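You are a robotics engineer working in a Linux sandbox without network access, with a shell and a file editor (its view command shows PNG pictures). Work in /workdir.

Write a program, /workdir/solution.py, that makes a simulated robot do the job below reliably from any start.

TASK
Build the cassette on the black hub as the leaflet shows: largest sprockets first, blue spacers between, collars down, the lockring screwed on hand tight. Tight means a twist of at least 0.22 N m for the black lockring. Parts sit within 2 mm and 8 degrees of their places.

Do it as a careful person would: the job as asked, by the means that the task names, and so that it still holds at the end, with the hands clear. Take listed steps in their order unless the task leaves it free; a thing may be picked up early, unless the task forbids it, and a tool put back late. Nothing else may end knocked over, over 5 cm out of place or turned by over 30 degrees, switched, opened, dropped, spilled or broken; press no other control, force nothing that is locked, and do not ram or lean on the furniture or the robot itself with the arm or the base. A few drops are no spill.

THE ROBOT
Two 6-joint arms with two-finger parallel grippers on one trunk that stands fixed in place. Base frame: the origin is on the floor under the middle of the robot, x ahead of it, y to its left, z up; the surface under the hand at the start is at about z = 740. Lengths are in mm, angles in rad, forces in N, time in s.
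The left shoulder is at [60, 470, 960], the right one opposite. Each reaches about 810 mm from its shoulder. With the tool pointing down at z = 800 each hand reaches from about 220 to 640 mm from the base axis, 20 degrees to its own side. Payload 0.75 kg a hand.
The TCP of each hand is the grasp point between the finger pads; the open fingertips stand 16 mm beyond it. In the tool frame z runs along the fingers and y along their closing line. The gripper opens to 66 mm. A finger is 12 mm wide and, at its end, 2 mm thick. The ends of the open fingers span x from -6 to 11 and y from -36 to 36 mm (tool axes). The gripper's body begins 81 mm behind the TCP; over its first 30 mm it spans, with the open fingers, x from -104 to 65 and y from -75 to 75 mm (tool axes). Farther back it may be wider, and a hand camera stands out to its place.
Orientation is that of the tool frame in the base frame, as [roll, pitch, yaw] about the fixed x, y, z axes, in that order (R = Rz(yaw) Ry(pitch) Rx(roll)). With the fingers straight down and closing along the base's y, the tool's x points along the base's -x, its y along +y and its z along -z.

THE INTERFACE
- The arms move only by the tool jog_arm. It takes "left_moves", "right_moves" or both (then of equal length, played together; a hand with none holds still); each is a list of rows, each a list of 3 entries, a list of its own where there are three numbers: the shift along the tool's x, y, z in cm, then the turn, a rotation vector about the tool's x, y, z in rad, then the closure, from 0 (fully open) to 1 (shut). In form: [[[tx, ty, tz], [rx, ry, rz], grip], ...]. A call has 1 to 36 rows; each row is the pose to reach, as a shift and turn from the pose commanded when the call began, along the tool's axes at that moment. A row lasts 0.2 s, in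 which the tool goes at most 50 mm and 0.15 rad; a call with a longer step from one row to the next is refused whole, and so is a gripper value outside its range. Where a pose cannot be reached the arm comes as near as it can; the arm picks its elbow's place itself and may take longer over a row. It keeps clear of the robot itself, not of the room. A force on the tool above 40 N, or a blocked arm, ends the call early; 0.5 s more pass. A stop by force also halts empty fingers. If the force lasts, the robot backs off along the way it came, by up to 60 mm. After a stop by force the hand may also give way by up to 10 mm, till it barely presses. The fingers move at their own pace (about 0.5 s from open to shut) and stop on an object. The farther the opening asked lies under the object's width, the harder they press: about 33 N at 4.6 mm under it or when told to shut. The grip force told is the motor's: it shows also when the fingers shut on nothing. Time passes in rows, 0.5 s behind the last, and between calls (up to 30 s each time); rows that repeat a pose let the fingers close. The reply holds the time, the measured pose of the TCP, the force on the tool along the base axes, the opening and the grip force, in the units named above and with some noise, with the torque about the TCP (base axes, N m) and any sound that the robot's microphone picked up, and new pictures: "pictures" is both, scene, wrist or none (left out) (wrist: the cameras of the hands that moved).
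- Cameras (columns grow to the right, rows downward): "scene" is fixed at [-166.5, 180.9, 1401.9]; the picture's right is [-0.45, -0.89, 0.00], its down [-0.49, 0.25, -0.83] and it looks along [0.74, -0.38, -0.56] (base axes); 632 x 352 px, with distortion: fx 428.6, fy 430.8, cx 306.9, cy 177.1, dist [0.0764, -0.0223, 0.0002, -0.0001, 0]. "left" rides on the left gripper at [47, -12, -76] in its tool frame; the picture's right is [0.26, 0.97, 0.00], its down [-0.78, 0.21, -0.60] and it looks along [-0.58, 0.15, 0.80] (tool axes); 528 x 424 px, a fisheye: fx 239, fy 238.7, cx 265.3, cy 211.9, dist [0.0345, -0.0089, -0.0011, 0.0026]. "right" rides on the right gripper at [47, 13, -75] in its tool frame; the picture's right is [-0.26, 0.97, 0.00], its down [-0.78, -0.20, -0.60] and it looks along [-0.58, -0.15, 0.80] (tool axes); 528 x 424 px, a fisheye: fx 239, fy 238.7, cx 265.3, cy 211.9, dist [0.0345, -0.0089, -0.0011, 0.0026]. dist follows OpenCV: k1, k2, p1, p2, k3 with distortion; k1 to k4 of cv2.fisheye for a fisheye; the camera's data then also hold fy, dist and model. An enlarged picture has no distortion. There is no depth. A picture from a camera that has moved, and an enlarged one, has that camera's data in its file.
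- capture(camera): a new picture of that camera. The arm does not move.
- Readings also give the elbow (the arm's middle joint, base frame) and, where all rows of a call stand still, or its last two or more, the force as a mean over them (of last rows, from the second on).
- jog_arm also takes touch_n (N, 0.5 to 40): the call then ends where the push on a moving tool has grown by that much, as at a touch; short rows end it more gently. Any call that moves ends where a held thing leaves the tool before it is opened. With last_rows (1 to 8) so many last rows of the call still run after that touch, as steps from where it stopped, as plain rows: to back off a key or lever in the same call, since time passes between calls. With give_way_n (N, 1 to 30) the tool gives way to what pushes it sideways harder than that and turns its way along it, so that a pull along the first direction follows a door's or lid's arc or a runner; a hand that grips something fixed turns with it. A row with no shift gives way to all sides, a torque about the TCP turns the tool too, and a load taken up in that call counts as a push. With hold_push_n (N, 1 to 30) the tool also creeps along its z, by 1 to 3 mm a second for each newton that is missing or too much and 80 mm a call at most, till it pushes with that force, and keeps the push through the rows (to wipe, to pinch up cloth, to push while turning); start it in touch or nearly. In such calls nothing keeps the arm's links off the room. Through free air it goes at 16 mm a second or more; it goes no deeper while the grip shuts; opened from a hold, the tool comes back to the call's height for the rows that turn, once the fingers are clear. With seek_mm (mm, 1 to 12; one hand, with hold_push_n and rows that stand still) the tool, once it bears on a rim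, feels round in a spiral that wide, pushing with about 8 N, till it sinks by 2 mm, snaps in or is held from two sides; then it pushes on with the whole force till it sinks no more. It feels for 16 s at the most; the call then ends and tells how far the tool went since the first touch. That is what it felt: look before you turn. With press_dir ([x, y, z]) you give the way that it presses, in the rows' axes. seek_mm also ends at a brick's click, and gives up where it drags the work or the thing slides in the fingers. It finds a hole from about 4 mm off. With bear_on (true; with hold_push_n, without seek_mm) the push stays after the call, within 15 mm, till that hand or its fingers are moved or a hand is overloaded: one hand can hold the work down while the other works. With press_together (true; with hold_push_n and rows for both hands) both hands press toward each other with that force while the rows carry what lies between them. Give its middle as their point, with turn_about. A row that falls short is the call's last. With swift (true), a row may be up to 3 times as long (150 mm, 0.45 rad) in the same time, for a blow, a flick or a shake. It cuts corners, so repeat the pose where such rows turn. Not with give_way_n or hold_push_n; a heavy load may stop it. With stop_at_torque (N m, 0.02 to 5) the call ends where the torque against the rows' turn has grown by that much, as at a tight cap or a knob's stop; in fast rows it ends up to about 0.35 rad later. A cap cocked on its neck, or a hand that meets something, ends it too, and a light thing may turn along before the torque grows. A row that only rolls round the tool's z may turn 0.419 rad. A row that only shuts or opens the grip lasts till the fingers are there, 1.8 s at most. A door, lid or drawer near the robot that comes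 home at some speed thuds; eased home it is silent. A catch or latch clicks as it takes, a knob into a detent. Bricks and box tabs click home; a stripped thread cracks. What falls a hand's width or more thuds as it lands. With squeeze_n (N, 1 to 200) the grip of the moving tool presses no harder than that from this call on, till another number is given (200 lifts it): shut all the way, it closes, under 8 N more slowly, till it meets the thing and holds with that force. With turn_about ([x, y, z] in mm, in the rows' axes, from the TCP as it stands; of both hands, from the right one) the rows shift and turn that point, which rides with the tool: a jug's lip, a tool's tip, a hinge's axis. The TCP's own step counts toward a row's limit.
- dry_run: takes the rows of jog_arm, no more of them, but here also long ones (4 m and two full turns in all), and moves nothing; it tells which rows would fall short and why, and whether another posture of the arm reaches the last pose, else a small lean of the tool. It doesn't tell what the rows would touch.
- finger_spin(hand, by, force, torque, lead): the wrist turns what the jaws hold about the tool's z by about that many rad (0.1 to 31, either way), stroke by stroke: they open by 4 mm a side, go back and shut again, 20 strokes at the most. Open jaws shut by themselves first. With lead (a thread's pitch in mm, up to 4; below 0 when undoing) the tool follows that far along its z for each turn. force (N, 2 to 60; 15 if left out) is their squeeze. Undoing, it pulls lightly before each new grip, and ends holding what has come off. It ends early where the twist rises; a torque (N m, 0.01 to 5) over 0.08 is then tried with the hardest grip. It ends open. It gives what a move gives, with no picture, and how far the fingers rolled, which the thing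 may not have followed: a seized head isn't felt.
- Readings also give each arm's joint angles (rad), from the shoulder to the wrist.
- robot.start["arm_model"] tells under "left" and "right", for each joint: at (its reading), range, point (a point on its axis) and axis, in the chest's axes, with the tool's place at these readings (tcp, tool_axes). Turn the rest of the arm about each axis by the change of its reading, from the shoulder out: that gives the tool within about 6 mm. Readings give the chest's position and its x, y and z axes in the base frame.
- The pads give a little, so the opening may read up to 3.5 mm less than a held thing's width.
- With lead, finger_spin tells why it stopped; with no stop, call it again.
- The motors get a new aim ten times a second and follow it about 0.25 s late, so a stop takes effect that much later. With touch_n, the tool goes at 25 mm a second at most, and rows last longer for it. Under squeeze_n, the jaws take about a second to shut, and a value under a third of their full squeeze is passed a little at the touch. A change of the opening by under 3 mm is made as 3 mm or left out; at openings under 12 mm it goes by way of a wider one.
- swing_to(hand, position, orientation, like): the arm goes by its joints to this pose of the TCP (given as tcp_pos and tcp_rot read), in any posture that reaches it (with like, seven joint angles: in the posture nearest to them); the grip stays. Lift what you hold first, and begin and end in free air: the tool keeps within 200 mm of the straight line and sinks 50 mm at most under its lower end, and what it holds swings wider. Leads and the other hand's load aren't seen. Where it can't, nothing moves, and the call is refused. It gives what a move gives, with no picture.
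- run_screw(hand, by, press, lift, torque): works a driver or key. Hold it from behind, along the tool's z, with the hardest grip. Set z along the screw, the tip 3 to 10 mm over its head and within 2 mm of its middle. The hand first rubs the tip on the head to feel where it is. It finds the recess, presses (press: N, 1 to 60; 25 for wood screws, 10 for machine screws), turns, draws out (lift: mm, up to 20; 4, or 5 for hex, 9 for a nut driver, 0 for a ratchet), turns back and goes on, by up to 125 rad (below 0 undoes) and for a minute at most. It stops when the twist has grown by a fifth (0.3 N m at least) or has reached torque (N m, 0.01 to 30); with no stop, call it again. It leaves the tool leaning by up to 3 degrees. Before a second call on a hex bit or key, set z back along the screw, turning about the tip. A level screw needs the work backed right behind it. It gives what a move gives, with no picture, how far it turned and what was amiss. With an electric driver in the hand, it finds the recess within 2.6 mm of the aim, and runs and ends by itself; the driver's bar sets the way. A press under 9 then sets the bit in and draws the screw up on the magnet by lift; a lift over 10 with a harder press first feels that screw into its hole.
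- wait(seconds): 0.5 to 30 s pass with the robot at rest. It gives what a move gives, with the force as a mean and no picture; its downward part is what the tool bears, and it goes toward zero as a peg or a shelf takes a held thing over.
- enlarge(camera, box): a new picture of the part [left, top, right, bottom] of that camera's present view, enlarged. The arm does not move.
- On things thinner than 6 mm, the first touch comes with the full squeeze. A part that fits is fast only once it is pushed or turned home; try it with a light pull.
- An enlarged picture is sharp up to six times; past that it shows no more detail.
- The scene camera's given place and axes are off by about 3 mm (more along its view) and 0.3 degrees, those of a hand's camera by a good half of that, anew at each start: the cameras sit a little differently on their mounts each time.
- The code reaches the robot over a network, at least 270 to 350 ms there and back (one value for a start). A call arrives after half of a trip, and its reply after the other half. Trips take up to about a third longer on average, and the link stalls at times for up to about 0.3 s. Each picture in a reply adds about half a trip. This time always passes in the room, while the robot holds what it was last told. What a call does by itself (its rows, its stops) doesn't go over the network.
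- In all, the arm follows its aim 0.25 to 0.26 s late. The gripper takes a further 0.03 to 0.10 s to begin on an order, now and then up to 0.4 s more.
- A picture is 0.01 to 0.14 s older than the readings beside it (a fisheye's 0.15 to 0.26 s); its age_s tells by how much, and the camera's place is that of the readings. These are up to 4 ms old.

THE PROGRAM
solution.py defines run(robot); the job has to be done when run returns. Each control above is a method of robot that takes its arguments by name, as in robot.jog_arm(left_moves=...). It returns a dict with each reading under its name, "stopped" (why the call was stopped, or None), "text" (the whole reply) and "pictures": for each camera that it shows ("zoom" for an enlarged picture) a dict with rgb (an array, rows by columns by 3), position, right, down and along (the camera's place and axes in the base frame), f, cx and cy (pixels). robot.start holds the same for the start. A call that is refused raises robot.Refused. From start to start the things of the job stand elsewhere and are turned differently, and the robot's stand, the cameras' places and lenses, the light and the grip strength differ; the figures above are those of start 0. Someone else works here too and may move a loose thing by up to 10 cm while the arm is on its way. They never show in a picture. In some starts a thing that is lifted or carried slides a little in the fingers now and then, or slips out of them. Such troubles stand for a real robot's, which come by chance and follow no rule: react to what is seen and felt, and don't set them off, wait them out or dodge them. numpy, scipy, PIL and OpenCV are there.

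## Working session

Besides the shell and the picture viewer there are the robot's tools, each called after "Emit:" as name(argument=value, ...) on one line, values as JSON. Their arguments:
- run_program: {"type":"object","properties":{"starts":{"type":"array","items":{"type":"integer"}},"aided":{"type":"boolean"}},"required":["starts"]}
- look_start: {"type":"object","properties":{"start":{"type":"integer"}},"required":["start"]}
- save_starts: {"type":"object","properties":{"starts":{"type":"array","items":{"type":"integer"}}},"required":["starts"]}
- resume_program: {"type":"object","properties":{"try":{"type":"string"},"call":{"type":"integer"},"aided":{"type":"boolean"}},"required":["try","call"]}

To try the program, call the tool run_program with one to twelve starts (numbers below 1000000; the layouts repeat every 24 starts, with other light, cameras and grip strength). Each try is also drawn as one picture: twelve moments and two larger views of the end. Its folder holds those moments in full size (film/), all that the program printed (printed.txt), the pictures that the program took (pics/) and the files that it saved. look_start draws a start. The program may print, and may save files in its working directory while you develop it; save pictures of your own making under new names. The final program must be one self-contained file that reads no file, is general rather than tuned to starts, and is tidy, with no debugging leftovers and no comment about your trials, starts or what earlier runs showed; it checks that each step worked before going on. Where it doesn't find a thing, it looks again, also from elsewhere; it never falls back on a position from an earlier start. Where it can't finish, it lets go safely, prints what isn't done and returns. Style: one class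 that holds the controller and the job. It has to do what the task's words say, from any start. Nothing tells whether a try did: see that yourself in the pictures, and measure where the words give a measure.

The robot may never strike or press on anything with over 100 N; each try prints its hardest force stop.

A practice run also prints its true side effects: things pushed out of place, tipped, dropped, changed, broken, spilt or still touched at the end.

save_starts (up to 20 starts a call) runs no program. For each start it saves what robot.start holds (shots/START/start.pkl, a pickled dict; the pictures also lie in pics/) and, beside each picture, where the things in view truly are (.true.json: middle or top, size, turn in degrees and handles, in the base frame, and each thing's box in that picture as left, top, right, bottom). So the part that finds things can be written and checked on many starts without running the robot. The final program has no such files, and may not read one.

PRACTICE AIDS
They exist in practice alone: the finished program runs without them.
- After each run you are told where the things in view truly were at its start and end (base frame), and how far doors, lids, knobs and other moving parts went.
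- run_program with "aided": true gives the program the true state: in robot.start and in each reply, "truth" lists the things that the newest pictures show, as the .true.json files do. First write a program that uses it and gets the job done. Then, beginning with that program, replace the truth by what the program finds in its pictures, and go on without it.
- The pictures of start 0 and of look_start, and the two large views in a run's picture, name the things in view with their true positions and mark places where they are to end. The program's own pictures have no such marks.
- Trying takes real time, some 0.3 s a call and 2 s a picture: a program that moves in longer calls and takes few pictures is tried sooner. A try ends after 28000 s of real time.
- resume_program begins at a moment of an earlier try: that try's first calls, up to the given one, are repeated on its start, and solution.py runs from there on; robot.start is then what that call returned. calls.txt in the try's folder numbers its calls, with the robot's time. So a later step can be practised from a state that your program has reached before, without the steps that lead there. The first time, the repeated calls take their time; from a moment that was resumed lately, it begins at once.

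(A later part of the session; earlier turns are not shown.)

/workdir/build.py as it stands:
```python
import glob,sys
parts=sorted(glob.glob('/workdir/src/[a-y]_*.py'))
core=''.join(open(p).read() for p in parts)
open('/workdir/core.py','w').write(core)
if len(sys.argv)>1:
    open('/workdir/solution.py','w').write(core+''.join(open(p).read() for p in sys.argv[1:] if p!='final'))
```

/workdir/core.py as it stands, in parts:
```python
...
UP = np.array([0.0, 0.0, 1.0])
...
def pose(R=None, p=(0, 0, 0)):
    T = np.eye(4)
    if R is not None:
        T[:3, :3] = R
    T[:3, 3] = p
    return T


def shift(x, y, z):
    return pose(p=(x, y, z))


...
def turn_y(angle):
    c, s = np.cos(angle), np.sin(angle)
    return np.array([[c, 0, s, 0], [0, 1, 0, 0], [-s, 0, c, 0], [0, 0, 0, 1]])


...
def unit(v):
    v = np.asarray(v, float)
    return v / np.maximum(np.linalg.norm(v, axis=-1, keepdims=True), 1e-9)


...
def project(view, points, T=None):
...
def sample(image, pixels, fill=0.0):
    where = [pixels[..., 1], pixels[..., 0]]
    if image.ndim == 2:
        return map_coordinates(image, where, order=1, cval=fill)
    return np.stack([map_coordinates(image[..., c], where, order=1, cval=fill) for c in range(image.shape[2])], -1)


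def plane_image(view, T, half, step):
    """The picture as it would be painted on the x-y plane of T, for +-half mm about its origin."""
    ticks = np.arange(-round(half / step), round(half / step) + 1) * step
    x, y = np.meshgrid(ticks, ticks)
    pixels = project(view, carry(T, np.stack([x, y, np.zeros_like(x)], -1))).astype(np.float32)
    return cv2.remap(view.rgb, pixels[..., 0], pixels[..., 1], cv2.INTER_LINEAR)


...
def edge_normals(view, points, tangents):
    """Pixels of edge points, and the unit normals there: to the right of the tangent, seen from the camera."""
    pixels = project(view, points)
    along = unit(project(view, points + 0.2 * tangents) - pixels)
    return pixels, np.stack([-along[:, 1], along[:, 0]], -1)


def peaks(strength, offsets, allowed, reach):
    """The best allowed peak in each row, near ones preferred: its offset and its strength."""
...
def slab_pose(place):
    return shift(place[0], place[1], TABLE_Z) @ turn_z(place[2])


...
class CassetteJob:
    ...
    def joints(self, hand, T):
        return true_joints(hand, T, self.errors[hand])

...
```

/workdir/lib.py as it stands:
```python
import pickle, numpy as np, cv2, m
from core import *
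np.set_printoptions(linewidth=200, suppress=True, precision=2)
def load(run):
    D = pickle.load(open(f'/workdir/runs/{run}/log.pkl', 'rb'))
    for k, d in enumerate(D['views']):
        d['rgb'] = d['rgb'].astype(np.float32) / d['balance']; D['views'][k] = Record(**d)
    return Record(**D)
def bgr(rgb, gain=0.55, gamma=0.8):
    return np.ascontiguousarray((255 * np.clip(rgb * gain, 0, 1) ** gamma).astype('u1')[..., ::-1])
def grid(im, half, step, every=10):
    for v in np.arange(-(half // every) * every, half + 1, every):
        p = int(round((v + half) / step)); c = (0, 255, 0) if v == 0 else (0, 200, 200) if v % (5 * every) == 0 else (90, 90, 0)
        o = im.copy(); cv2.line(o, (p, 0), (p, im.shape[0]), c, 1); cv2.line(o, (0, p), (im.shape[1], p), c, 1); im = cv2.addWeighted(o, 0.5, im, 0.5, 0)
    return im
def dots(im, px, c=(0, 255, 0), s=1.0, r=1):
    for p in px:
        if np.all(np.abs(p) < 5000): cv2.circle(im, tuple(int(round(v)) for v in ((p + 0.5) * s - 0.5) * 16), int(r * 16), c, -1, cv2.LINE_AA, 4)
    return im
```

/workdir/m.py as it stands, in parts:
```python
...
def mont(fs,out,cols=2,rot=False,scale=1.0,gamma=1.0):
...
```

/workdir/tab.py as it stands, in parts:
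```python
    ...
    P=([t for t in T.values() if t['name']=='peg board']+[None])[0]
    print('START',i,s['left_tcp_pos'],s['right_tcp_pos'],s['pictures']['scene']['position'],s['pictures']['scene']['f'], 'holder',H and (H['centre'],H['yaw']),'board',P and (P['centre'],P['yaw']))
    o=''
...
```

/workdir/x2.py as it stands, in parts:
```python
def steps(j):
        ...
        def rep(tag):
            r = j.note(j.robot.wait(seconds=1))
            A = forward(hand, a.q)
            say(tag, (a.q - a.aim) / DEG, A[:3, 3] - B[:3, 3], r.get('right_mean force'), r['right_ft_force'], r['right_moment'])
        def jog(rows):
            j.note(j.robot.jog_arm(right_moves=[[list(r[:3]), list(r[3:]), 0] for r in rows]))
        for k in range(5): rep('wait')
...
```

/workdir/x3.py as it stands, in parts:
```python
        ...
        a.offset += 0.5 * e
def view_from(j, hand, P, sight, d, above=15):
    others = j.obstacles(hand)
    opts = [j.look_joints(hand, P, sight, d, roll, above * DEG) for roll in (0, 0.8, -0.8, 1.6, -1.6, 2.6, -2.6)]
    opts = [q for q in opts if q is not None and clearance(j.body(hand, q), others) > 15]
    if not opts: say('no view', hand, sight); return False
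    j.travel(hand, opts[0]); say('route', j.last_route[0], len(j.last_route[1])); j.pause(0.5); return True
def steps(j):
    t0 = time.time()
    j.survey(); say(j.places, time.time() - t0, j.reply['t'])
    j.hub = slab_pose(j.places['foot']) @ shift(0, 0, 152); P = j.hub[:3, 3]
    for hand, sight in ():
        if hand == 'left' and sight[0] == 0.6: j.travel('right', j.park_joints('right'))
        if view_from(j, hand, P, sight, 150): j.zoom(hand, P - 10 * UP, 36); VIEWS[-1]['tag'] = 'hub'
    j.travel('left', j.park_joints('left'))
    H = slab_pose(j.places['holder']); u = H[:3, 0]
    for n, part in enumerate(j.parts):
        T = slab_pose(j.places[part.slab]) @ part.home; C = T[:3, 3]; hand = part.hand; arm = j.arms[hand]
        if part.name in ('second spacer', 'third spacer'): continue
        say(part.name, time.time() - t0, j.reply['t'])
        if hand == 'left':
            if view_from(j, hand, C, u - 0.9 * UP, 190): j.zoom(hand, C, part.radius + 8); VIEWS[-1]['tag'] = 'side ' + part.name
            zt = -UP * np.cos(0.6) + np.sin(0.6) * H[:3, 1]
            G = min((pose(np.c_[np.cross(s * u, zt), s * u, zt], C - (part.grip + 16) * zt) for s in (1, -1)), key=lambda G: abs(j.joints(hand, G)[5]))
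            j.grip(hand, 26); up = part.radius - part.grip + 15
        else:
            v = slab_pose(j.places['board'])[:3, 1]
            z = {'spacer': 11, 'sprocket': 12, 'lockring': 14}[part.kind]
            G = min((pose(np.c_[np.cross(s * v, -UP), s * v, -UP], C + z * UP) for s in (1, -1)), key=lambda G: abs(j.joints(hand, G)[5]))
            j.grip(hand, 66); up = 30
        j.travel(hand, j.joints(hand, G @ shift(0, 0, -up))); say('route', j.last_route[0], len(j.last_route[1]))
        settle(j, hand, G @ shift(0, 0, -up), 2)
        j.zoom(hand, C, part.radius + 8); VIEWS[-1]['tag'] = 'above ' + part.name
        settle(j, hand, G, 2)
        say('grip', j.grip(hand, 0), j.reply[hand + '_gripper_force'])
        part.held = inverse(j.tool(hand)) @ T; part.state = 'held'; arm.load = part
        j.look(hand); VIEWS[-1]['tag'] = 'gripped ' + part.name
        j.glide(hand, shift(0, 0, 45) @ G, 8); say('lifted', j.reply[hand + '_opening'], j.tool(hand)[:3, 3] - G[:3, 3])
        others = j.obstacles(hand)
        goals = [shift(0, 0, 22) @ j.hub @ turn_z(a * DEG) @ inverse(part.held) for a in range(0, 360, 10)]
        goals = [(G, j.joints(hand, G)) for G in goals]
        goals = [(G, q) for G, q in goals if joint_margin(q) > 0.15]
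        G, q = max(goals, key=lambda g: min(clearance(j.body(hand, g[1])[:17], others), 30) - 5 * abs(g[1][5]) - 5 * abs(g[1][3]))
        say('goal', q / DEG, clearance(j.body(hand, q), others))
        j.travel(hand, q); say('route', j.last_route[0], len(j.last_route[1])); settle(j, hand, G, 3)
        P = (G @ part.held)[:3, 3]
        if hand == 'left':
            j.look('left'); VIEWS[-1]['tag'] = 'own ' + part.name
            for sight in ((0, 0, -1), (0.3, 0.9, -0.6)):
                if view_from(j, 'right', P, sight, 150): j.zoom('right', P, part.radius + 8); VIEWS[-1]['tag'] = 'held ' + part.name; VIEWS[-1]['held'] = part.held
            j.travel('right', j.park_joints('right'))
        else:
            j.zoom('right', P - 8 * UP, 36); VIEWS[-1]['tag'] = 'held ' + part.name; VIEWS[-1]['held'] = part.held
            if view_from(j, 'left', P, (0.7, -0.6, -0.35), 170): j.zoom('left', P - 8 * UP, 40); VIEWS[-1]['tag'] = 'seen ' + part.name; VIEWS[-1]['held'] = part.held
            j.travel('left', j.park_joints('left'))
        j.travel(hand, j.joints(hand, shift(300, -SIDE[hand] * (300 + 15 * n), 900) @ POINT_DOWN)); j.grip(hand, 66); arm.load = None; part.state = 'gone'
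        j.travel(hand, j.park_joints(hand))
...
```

```bash
cd /workdir; cat runs/015_start0/dev.txt | cut -c1-170
```

```text
{'board': array([ 469.286, -284.977,   -1.707]), 'holder': array([431.182,  57.83 ,  -1.311]), 'foot': array([ 522.489, -103.95 ,   -1.572])} 70.49811482429504 98.3
sprocket cluster 71.7699327468872 100.8
route -3.0 0
route -0.9643886213094888 2
  settle left [-0.137 -0.936  0.149] [-0.146 -0.001 -0.154] [ 0.031  0.013 -0.063  0.046 -0.143 -0.066] [0. 0. 0. 0. 0. 0.]
  settle left [ 0.465  0.666 -0.1  ] [0.072 0.064 0.05 ] [-0.081 -0.011  0.028  0.044  0.043 -0.08 ] [ 0.015  0.006 -0.031  0.023 -0.072 -0.033]
  settle left [-0.43  -0.033 -0.538] [-0.048  0.032  0.072] [ 0.03   0.012  0.074  0.027 -0.04   0.14 ] [-0.025  0.001 -0.018  0.045 -0.05  -0.073]
  settle left [ 1.177 -0.469  2.801] [-0.009 -0.099  0.032] [-0.06  -0.011 -0.506  0.029  0.374 -0.303] [-0.01   0.007  0.02   0.058 -0.07  -0.003]
grip 10.2 32.7
lifted 10.2 [-1.637  1.972 36.182]
goal [  65.787   59.466   58.758 -111.081   58.71    37.544] 16.480037667337513
route 2.17737689577897 1
  settle left [-0.143  0.376 -6.107] [ 0.273  0.746 -0.124] [-0.034  0.24   0.228  0.379 -0.412  0.076] [-0.04   0.001 -0.234  0.073  0.116 -0.155]
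  settle left [-0.015 -0.971 -2.931] [ 0.159  0.415 -0.143] [ 0.009  0.276 -0.273  0.349 -0.362 -0.24 ] [-0.057  0.121 -0.119  0.262 -0.09  -0.117]
  settle left [-0.245  0.224 -3.646] [ 0.055  0.37  -0.032] [ 0.005  0.194  0.109  0.158 -0.125  0.185] [-0.053  0.26  -0.256  0.436 -0.271 -0.237]
route -18.35138476664431 0
no view right (0.3, 0.9, -0.6)
first spacer 170.7337212562561 214.2
route -3.0 0
  settle right [-0.946 -0.61  -1.343] [-0.165  0.125 -0.026] [ 0.033  0.077  0.162 -0.074 -0.045  0.101] [0. 0. 0. 0. 0. 0.]
  settle right [ 0.24   0.566 -0.163] [ 0.12  -0.163  0.079] [ 0.038 -0.01   0.055  0.002 -0.25  -0.042] [ 0.016  0.039  0.081 -0.037 -0.023  0.051]
  settle right [-0.446 -0.029  1.331] [-0.096  0.185  0.142] [ 0.017 -0.105 -0.118  0.038  0.427 -0.149] [ 0.036  0.033  0.108 -0.036 -0.148  0.03 ]
  settle right [ 0.631 -0.268 -0.015] [-0.009  0.017 -0.068] [-0.073  0.066 -0.129  0.004  0.079 -0.008] [ 0.044 -0.019  0.049 -0.017  0.066 -0.045]
grip 40.4 33.3
lifted 40.4 [-0.703 -0.315 44.488]
```

```bash
cd /workdir && python3 - <<'E'
from lib import *
ims=[]
for r in ('014_start0','015_start0'):
    D=load(r)
    for v in D.views:
        if hasattr(v,'tag') and not (r[:3]=='015' and v.tag.startswith('side')): ims.append(cv2.putText(bgr(v.rgb),v.tag,(5,20),0,0.6,(0,255,0),2))
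m.mont(ims,'v/m.png',4,scale=0.72)
E
```

```text
(no output)
```

View /workdir/v/m.png

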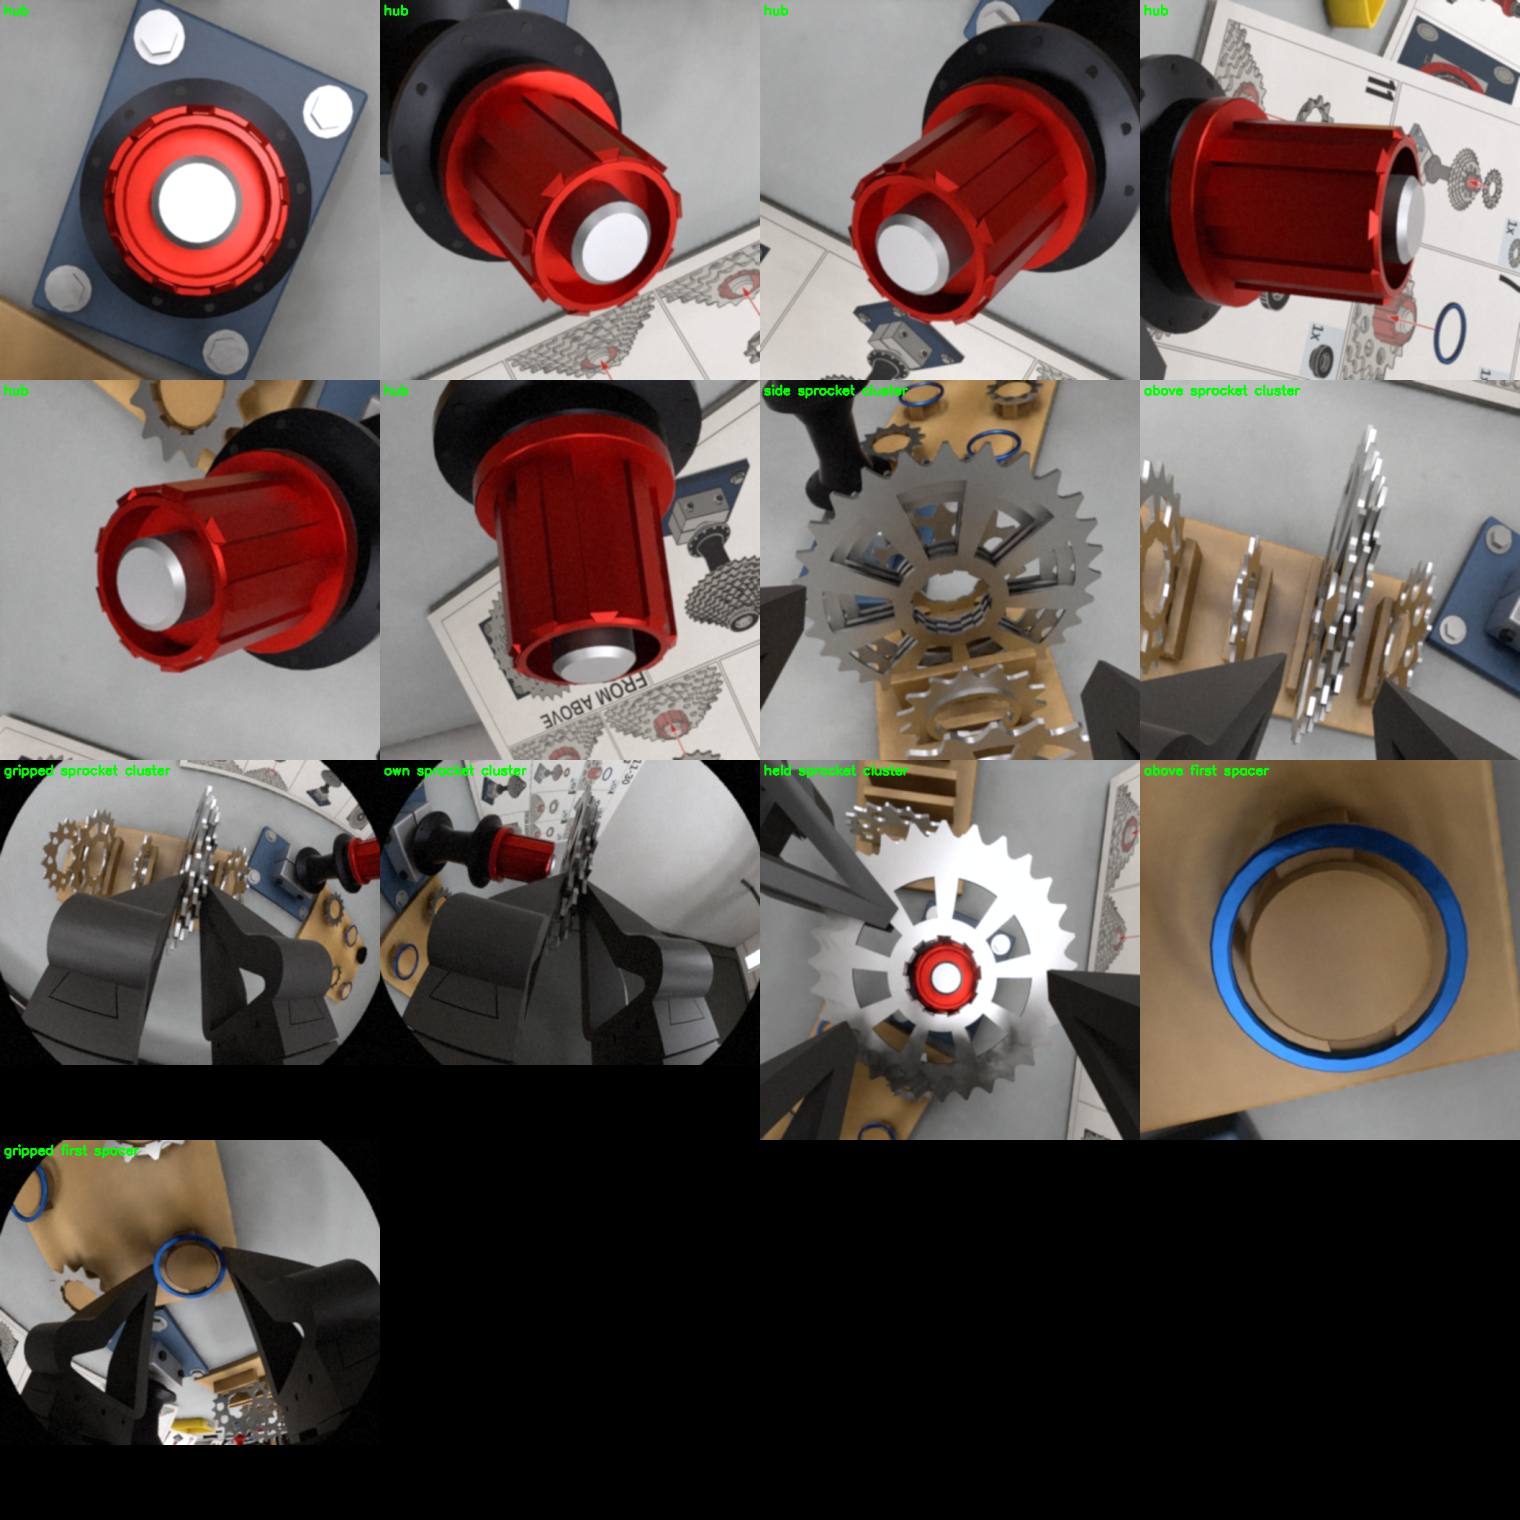

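```bash
cd /workdir && python3 - <<'E'
from lib import *
D=load('014_start0')
V=[v for v in D.views if getattr(v,'tag','')=='hub']
H=slab_pose(D.places['foot'])@shift(0,0,152)
# fit the cap's top circle in each view for a common centre
def grad_edges(view,P,Tn,reach):
    px,n=edge_normals(view,P,Tn); off=np.arange(-reach-2,reach+2.01,0.5)
    rgb=np.sqrt(np.maximum(sample(view.rgb,px[:,None]+n[:,None]*off[:,None]),0))
    g=np.linalg.norm(rgb[:,4:]-rgb[:,:-4],axis=-1)
    o,s=peaks(g,off[2:-2],np.ones_like(g,bool),reach)
    return Record(pixels=px+n*o[:,None],normals=n,seen=s>0.03)
a=np.linspace(0,2*np.pi,72,endpoint=False)
from scipy import ndimage
rays=[]
for v in V[:4]:
    m_=(v.rgb.min(-1)>1.0)
    lab,n=ndimage.label(m_); p=project(v,H[:3,3]+3*UP)
    cs=ndimage.center_of_mass(m_,lab,range(1,n+1)); ar=ndimage.sum(m_,lab,range(1,n+1))
    k=min([i for i in range(n) if ar[i]>1500],key=lambda i:np.hypot(cs[i][1]-p[0],cs[i][0]-p[1])); rays.append((v,np.array(cs[k][::-1]))); print(cs[k],p,ar[k])
from scipy.optimize import least_squares
r=least_squares(lambda X:np.concatenate([project(v,X)-p for v,p in rays]),H[:3,3]); print(r.x,r.fun,H[:3,3])
C=r.x
ims=[]
for v in (V[0],V[1],V[2]):
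    ims.append(grid(bgr(plane_image(v,pose(H[:3,:3],C-3*UP),21,0.07)),21,0.07,5))
for v in (V[3],V[5]):
    e=unit((v.T[:3,3]-C)*(1,1,0)); 
    ims.append(grid(bgr(plane_image(v,pose(np.c_[np.cross(e,UP),-UP,-e],C-20*UP),30,0.1),1.0),30,0.1,5))
v=V[3]; e=unit((v.T[:3,3]-C)*(1,1,0)); ims.append(grid(bgr(plane_image(v,pose(np.c_[np.cross(e,UP),-UP,-e],C-20*UP+17*e),30,0.1),1.5),30,0.1,5))
m.mont(ims,'v/m.png',3,scale=0.9)
E
```

```text
(np.float64(280.9605900948367), np.float64(273.96554267650157)) [262.19 288.54] 9490.0
(np.float64(336.1421856639248), np.float64(324.86669277973624)) [311.92 328.68] 7659.0
(np.float64(356.7812585499316), np.float64(213.16374829001367)) [211.1  327.59] 7310.0
(np.float64(217.1939607925801), np.float64(379.55200252951096)) [365.3  298.74] 94880.0
[ 522.15 -100.57  896.83] [ -9.25 -22.59  17.91 -10.71  13.64 -10.09   3.44  58.58] [ 523.26 -104.25  892.  ]
```

View /workdir/v/m.png

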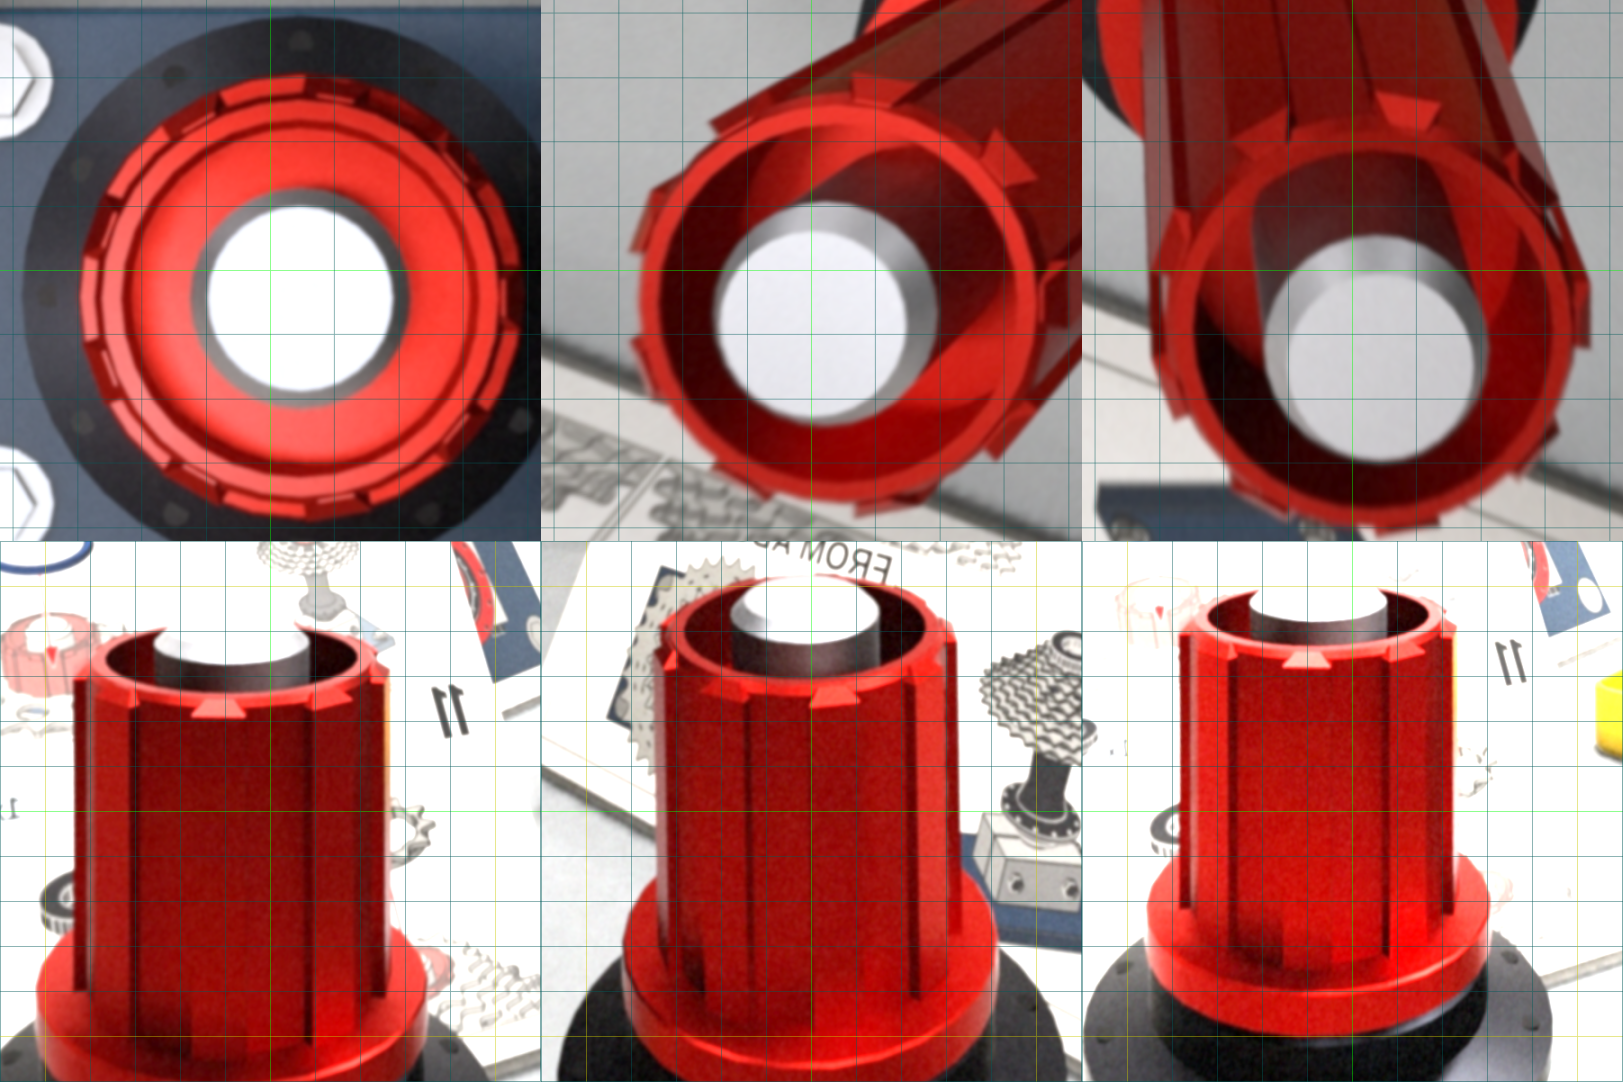

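```bash
cd /workdir && python3 - <<'E'
s=open('x3.py').read()
s=s.replace('''            G = min((pose(np.c_[np.cross(s * v, -UP), s * v, -UP], C + z * UP) for s in (1, -1)), key=lambda G: abs(j.joints(hand, G)[5]))''','''            G = min((pose(np.c_[np.cross(s * v, -UP), s * v, -UP], C) @ turn_y(-0.17) @ shift(-2, 0, -z) for s in (1, -1)), key=lambda G: abs(j.joints(hand, G)[5]))''')
s=s.replace("    for hand, sight in ():","    for hand, sight in (('right', (0, 0, -1)), ('right', (0.5, 0.6, -1))):")
s=s.replace("((0, 0, -1), (0.3, 0.9, -0.6))","((0, 0, -1), (0.2, 0.35, -1))")
s=s.replace("def view_from(j, hand, P, sight, d, above=15)","def view_from(j, hand, P, sight, d, above=22)")
s=s.replace("shift(0, 0, 45) @ G","shift(0, 0, 55 if hand == 'left' else 30) @ G")
s=s.replace("shift(0, 0, 22) @ j.hub","shift(0, 0, 22 if hand == 'left' else 18) @ j.hub")
open('x3.py','w').write(s)
E
python3 build.py src/z_dev.py x3.py; python3 -c "import solution"
```

```text
(no output)
```

Emit:
run_program(starts=[4,9])

```text
start 4: the program ran to its end; ended at 1009 s after 400 calls; force stops 0; side effects: none; picture: runs/016_start4/film.png
truly, at the start (base frame, mm): sprocket cluster middle [386.0, -45.0, 812.0], turned 54.0 degrees; blue spacer middle [422.0, -191.0, 763.0], turned -111.0 degrees; twenty-one-tooth sprocket middle [432.0, 22.0, 794.0], turned -36.0 degrees; blue spacer middle [361.0, -350.0, 763.0], turned -111.0 degrees; nineteen-tooth sprocket middle [362.0, -75.0, 790.0], turned -36.0 degrees; blue spacer middle [470.0, -301.0, 763.0], turned -111.0 degrees; seventeen-tooth sprocket middle [456.0, 54.0, 786.0], turned -36.0 degrees; fifteen-tooth sprocket middle [411.0, -11.0, 782.0], turned -126.0 degrees; thirteen-tooth sprocket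 middle [500.0, -221.0, 764.0], turned -111.0 degrees; eleven-tooth sprocket middle [392.0, -270.0, 764.0], turned -111.0 degrees; black lockring middle [439.0, -380.0, 757.0], turned -111.0 degrees; peg board middle [431.0, -285.0, 752.0], turned -111.0 degrees; sprocket holder middle [411.0, -11.0, 759.0], turned -126.0 degrees; cassette leaflet middle [750.0, -102.0, 873.0], turned -82.0 degrees
truly, at the end (base frame, mm): sprocket cluster middle [294.0, 220.0, 745.0], turned 125.0 degrees; blue spacer middle [517.0, 319.0, 741.0], turned 82.0 degrees; twenty-one-tooth sprocket middle [292.0, 284.0, 750.0], turned 122.0 degrees; blue spacer middle [361.0, -350.0, 763.0], turned -111.0 degrees; nineteen-tooth sprocket middle [289.0, 316.0, 747.0], turned 123.0 degrees; blue spacer middle [470.0, -301.0, 763.0], turned -111.0 degrees; seventeen-tooth sprocket middle [290.0, 390.0, 776.0], turned 180.0 degrees; fifteen-tooth sprocket middle [297.0, 461.0, 742.0], turned -127.0 degrees; thirteen-tooth sprocket middle [293.0, -424.0, 742.0], turned 179.0 degrees; eleven-tooth sprocket middle [298.0, -441.0, 748.0], turned -178.0 degrees; black lockring middle [292.0, -467.0, 750.0], turned -178.0 degrees; peg board middle [431.0, -285.0, 752.0], turned -111.0 degrees; new ratchet ring middle [470.0, 550.0, 744.0], turned -90.0 degrees; black freehub body middle [500.0, 615.0, 760.0], turned -90.0 degrees; ratchet spring middle [540.0, 550.0, 743.0], turned -90.0 degrees

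start 9: the program ran to its end; ended at 1110 s after 432 calls; force stops 3, the hardest at 42 N; side effects: none; picture: runs/016_start9/film.png
truly, at the start (base frame, mm): sprocket cluster middle [476.0, 48.0, 812.0], turned 111.0 degrees; blue spacer middle [331.0, -116.0, 763.0], turned -76.0 degrees; twenty-one-tooth sprocket middle [445.0, 123.0, 794.0], turned 21.0 degrees; blue spacer middle [372.0, -281.0, 763.0], turned -76.0 degrees; nineteen-tooth sprocket middle [488.0, 11.0, 790.0], turned 21.0 degrees; blue spacer middle [433.0, -178.0, 763.0], turned -76.0 degrees; seventeen-tooth sprocket middle [431.0, 161.0, 786.0], turned 21.0 degrees; fifteen-tooth sprocket middle [461.0, 87.0, 782.0], turned -69.0 degrees; thirteen-tooth sprocket middle [412.0, -96.0, 764.0], turned -76.0 degrees; eleven-tooth sprocket middle [351.0, -199.0, 764.0], turned -76.0 degrees; black lockring middle [453.0, -261.0, 757.0], turned -76.0 degrees; sprocket holder middle [461.0, 86.0, 759.0], turned -69.0 degrees; peg board middle [392.0, -188.0, 752.0], turned -76.0 degrees; yellow scrap tray middle [620.0, 290.0, 755.0], turned -90.0 degrees
truly, at the end (base frame, mm):
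```

```bash
cd /workdir; ls runs | tail -2; cat runs/016_start4/dev.txt | grep -v settle | cut -c1-170
```

```text
016_start4
016_start9
{'board': array([ 435.579, -283.643,   -1.936]), 'holder': array([414.907,  -9.741,  -2.194]), 'foot': array([ 514.341, -103.389,   -1.569])} 74.61989140510559 100.0
route -25.775522541617462 0
route -18.79372512178928 0
sprocket cluster 86.90765690803528 116.5
route -2.999999999999911 0
route -3.0 2
grip 10.0 32.6
lifted 10.0 [-1.099  0.539 47.727]
goal [ 36.36   59.064  60.219 116.311  56.905 -38.553] 5.0829780928212
route 10.541813704259035 1
route -1.5503069466276145 1
route -9.94035602163666 0
first spacer 195.4778869152069 235.6
route -3.0 0
grip 40.3 33.0
lifted 40.3 [-1.228 -1.971 27.024]
goal [39.215 43.122 49.868 -1.322 78.286 -3.483] 5.65010949912142
call 109 jog_arm STOP stopped in row 14 (right hand): the held thing left the tool; the commanded pose is now the measured one []
route -3.0 2
no view left (0.7, -0.6, -0.35)
21-tooth sprocket 255.76752352714539 316.0
route -3.0 0
route -3.0 2
grip 0.7 32.7
lifted 0.7 [ 0.701 -0.272 51.069]
goal [ 36.495  59.082  60.11  116.835  56.403 -38.624] 17.138257006192262
route -3.0 2
route -19.005363490014417 0
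route -14.414188832975235 0
19-tooth sprocket 366.612797498703 433.4
route -3.0 0
route -3.0 2
grip 0.7 33.4
lifted 0.7 [ 0.183  0.508 53.212]
goal [ 36.444  59.245  59.788 116.65   56.507 -38.387] 17.12504972944219
route -3.0 2
route -20.883013938157447 0
route -15.326493086172817 0
17-tooth sprocket 470.99945521354675 550.1
route -3.0 0
route -3.0 2
grip 0.7 33.4
lifted 0.7 [-0.554  0.486 52.25 ]
goal [ 36.515  59.506  59.245 116.232  56.282 -38.001] 15.638406328823493
route -3.0 2
route -21.647197382529015 0
route -10.9761889170845 0
15-tooth sprocket 578.5051422119141 667.0
route -3.0 0
route -3.0 2
grip 0.7 32.9
lifted 0.7 [ 0.939  1.2   53.052]
goal [ 36.867  59.107  60.002 116.526  56.188 -38.49 ] 14.922256941122292
route -3.0 2
route -21.001591222945443 0
route -16.17235274231271 0
13-tooth sprocket 679.5264639854431 782.3
route -2.999999999999993 0
grip 53.6 33.3
lifted 53.6 [-1.546  1.465 29.819]
goal [39.229 43.031 50.253 -1.267 78.205 -3.267] 9.569954232449426
route -3.0 2
no view left (0.7, -0.6, -0.35)
11-tooth sprocket 745.7381291389465 860.1
route -2.999999999999968 0
grip 45.9 32.8
lifted 45.9 [-1.556 -0.093 28.43 ]
goal [39.407 43.104 50.035 -1.323 78.342 -2.685] 7.2559546656694
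route -3.0 1
no view left (0.7, -0.6, -0.35)
lockring 811.7017641067505 936.0
route -3.000000000000025 0
grip 37.4 32.5
lifted 37.4 [-1.374 -0.827 28.182]
goal [39.269 43.103 49.734 -1.181 78.836 -3.401] 2.0873824151810147
route -3.0 1
no view left (0.7, -0.6, -0.35)
```

```bash
cd /workdir && cat runs/016_start9/dev.txt | grep -v "settle\|^route -" | cut -c1-250; sed -n 105,112p runs/016_start4/calls.txt | cut -c1-200; python3 - <<'E'
from lib import *
for r in ('016_start4','016_start9'):
    ims=[]
    D=load(r)
    for v in D.views:
        if hasattr(v,'tag') and v.tag.split()[0] in ('held','seen','side') or getattr(v,'tag','').startswith('above') and v.hand=='right': ims.append(cv2.putText(bgr(v.rgb),v.tag,(5,20),0,0.6,(0,255,0),2))
    m.mont(ims,f'v/{r}.png',6,scale=0.52)
E
```

```text
{'board': array([ 393.831, -185.769,   -1.325]), 'holder': array([462.451,  89.368,  -1.204]), 'foot': array([ 511.428, -102.119,   -1.568])} 73.47713899612427 99.1
sprocket cluster 85.14370918273926 115.4
grip 10.3 33.6
lifted 10.3 [-0.772 -0.009 46.812]
goal [  67.092   59.727   58.308 -110.813   56.346   34.041] 5.09428746515033
route 7.637745610559463 1
first spacer 206.77325201034546 238.2
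grip 40.5 32.9
lifted 40.5 [-0.67  -1.309 26.914]
goal [39.61  43.268 49.922 -2.327 77.782 -2.302] 5.650929771827364
route 23.143178369231084 1
21-tooth sprocket 325.94660925865173 335.4
grip 1.1 33.3
lifted 1.1 [-0.676  1.447 50.966]
goal [  66.972   59.646   58.564 -111.087   56.558   34.169] 16.6444477943202
19-tooth sprocket 436.85724902153015 454.0
grip 0.8 33.1
lifted 0.8 [-0.659  1.201 51.749]
goal [ 37.804  58.151  61.766 114.445  54.768 -38.791] 17.39582872554338
17-tooth sprocket 543.9081101417542 566.8
grip 0.8 32.7
lifted 0.8 [-1.593  1.682 50.281]
goal [  66.856   60.085   57.611 -110.782   56.248   33.99 ] 15.145324634993294
15-tooth sprocket 653.6560757160187 685.2
grip 0.8 32.7
lifted 0.8 [-1.266  1.626 50.331]
goal [  66.865   59.84    58.151 -111.177   56.424   34.272] 15.189653772631587
13-tooth sprocket 760.0866422653198 801.3
call 328 jog_arm STOP stopped in row 7 (right hand): the force on the tool passed its limit at 42 N (the readings are from after the stop); the commanded pose is now the measured one []
call 330 jog_arm STOP stopped in row 4 (right hand): the force on the tool passed its limit at 41 N (the readings are from after the stop); the commanded pose is now the measured one []
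grip 0.0 25.7
call 334 jog_arm STOP stopped in row 6 (right hand): the force on the tool passed its limit at 40 N (the readings are from after the stop); the commanded pose is now the measured one []
lifted 0.0 [ 8.97   3.937 45.511]
goal [39.998 41.997 43.795 -5.55  83.52   0.075] 9.570725365443565
route 19.96411002473154 1
11-tooth sprocket 822.8974738121033 902.2
grip 45.9 32.7
lifted 45.9 [-0.132 -1.734 26.706]
goal [39.857 43.061 50.001 -2.394 77.791 -1.983] 7.256859235408349
route 24.945319284730143 1
lockring 916.4785516262054 1006.6
grip 37.5 33.0
lifted 37.5 [ 0.431 -1.464 26.856]
goal [39.907 43.252 49.305 -2.304 78.212 -2.233] 2.0881238980683534
route 23.852515399247302 1
105 268.0 s jog_arm
106 268.3 s capture
107 270.7 s jog_arm
108 273.6 s jog_arm
109 277.6 s jog_arm
110 282.0 s jog_arm
111 285.8 s jog_arm
112 289.6 s wait
```

View /workdir/v/016_start4.png

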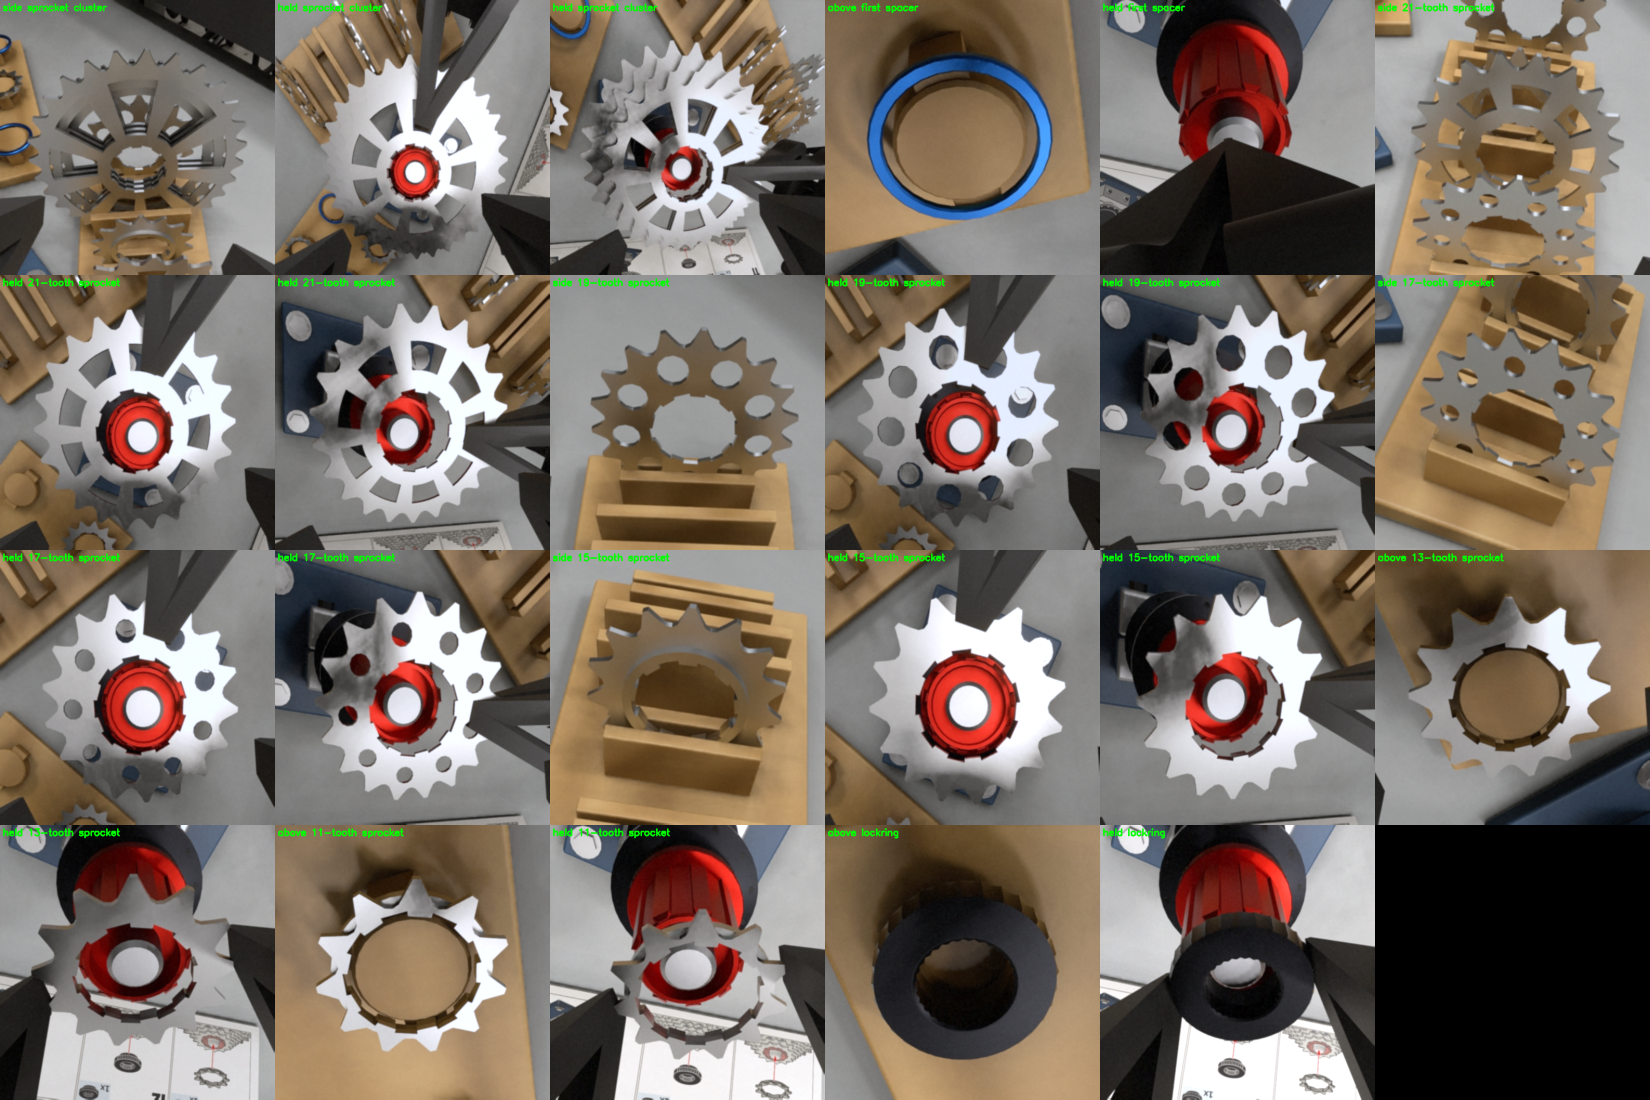

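View /workdir/v/016_start9.png

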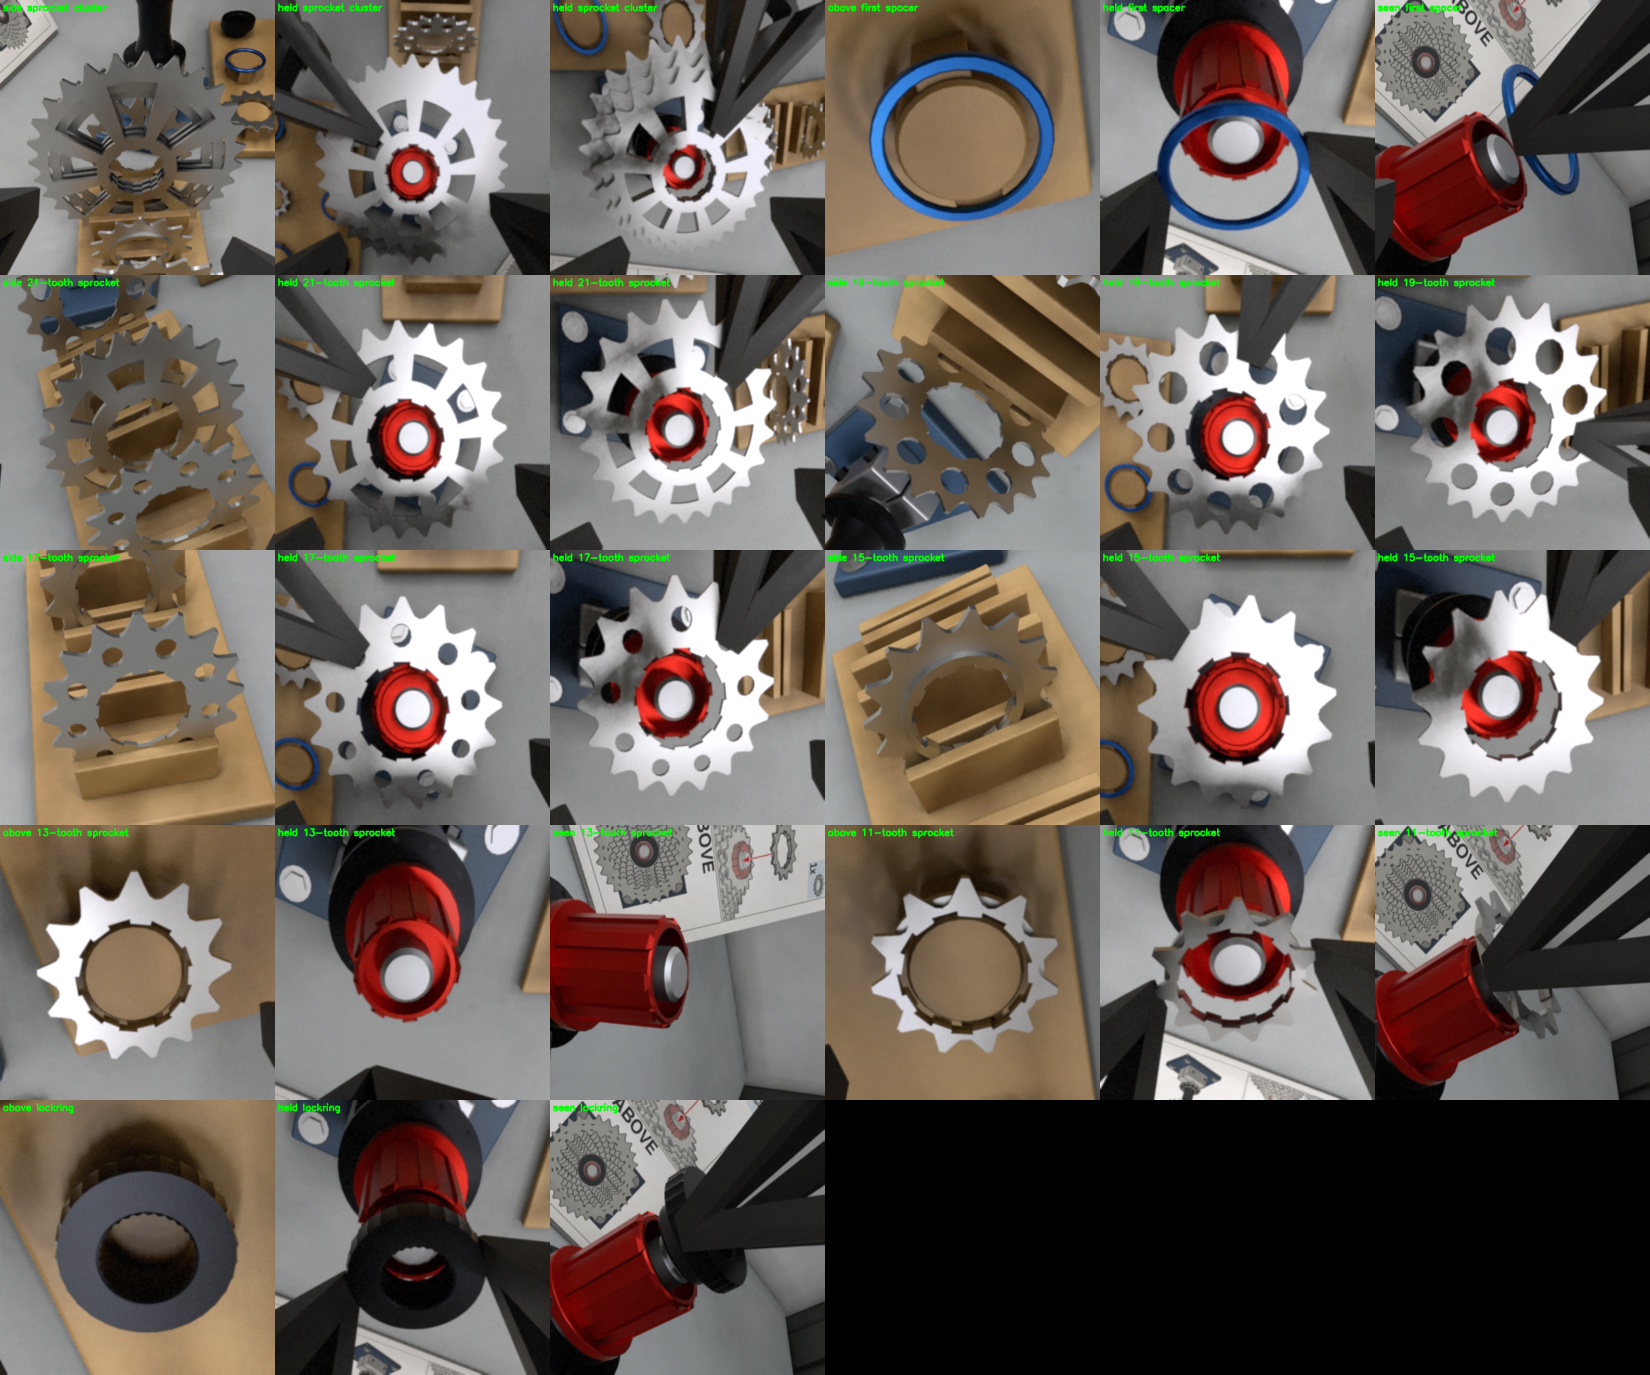

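```bash
cd /workdir && python3 - <<'E'
from lib import *
D=load('016_start4')
for i in range(102,111):
    n,k,r=D.log[i]
    if 'right_tcp_pos' in r: print(i+1,n,r['t'],r['right_tcp_pos'],r['right_opening'],r['right_gripper_force'],r['right_ft_force'],len(k.get('right_moves',[])),{a:b for a,b in r.items() if not a.startswith(('left','right','chest','t'))})
ims=[]
for r in ('016_start4','016_start9'):
    D=load(r)
    for v in D.views:
        if getattr(v,'tag','') in('gripped first spacer','gripped 11-tooth sprocket','own 15-tooth sprocket','own 21-tooth sprocket'): ims.append(cv2.putText(bgr(v.rgb[60:330,120:420]),v.tag,(5,20),0,0.5,(0,255,0),1))
m.mont(ims,'v/m.png',4,scale=1.3)
E
ls runs/016_start4/film; tail -5 runs/016_start4/printed.txt
```

```text
103 jog_arm 262.4 [422.6, -192.2, 777.8] 65.9 0.2 [-1.8, -1.8, -2.4] 4 {'stopped': None}
104 wait 266.3 [422.6, -192.5, 777.9] 65.9 0.0 [0.5, 0.1, -2.1] 0 {'stopped': None}
105 jog_arm 268.0 [422.5, -192.6, 777.9] 40.3 33.0 [0.6, -0.4, -0.9] 3 {'stopped': None}
107 jog_arm 270.7 [420.3, -194.7, 802.8] 40.3 32.7 [-2.5, -1.5, -1.7] 7 {'stopped': None}
108 jog_arm 273.6 [439.6, -182.4, 895.1] 40.3 33.1 [3.9, 3.8, -0.1] 10 {'stopped': None}
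109 jog_arm 277.6 [506.9, -109.9, 1037.7] 0.0 25.0 [-3.2, -2.3, -1.4] 14 {'stopped': 'stopped in row 14 (right hand): the held thing left the tool; the commanded pose is now the measured one', 'stopped in row 14 (right hand)': 'the held thing left the tool; the commanded pose is now the measured one'}
110 jog_arm 282.0 [509.4, -108.8, 966.3] 0.0 24.9 [-15.0, -12.1, -3.6] 18 {'stopped': None}
111 jog_arm 285.8 [510.1, -109.8, 922.2] 0.0 25.9 [-7.5, -7.4, -3.6] 14 {'stopped': None}
00_0s.png
01_47s.png
02_74s.png
03_121s.png
04_179s.png
05_257s.png
06_321s.png
07_441s.png
08_609s.png
09_800s.png
10_891s.png
11_1009s.png
```

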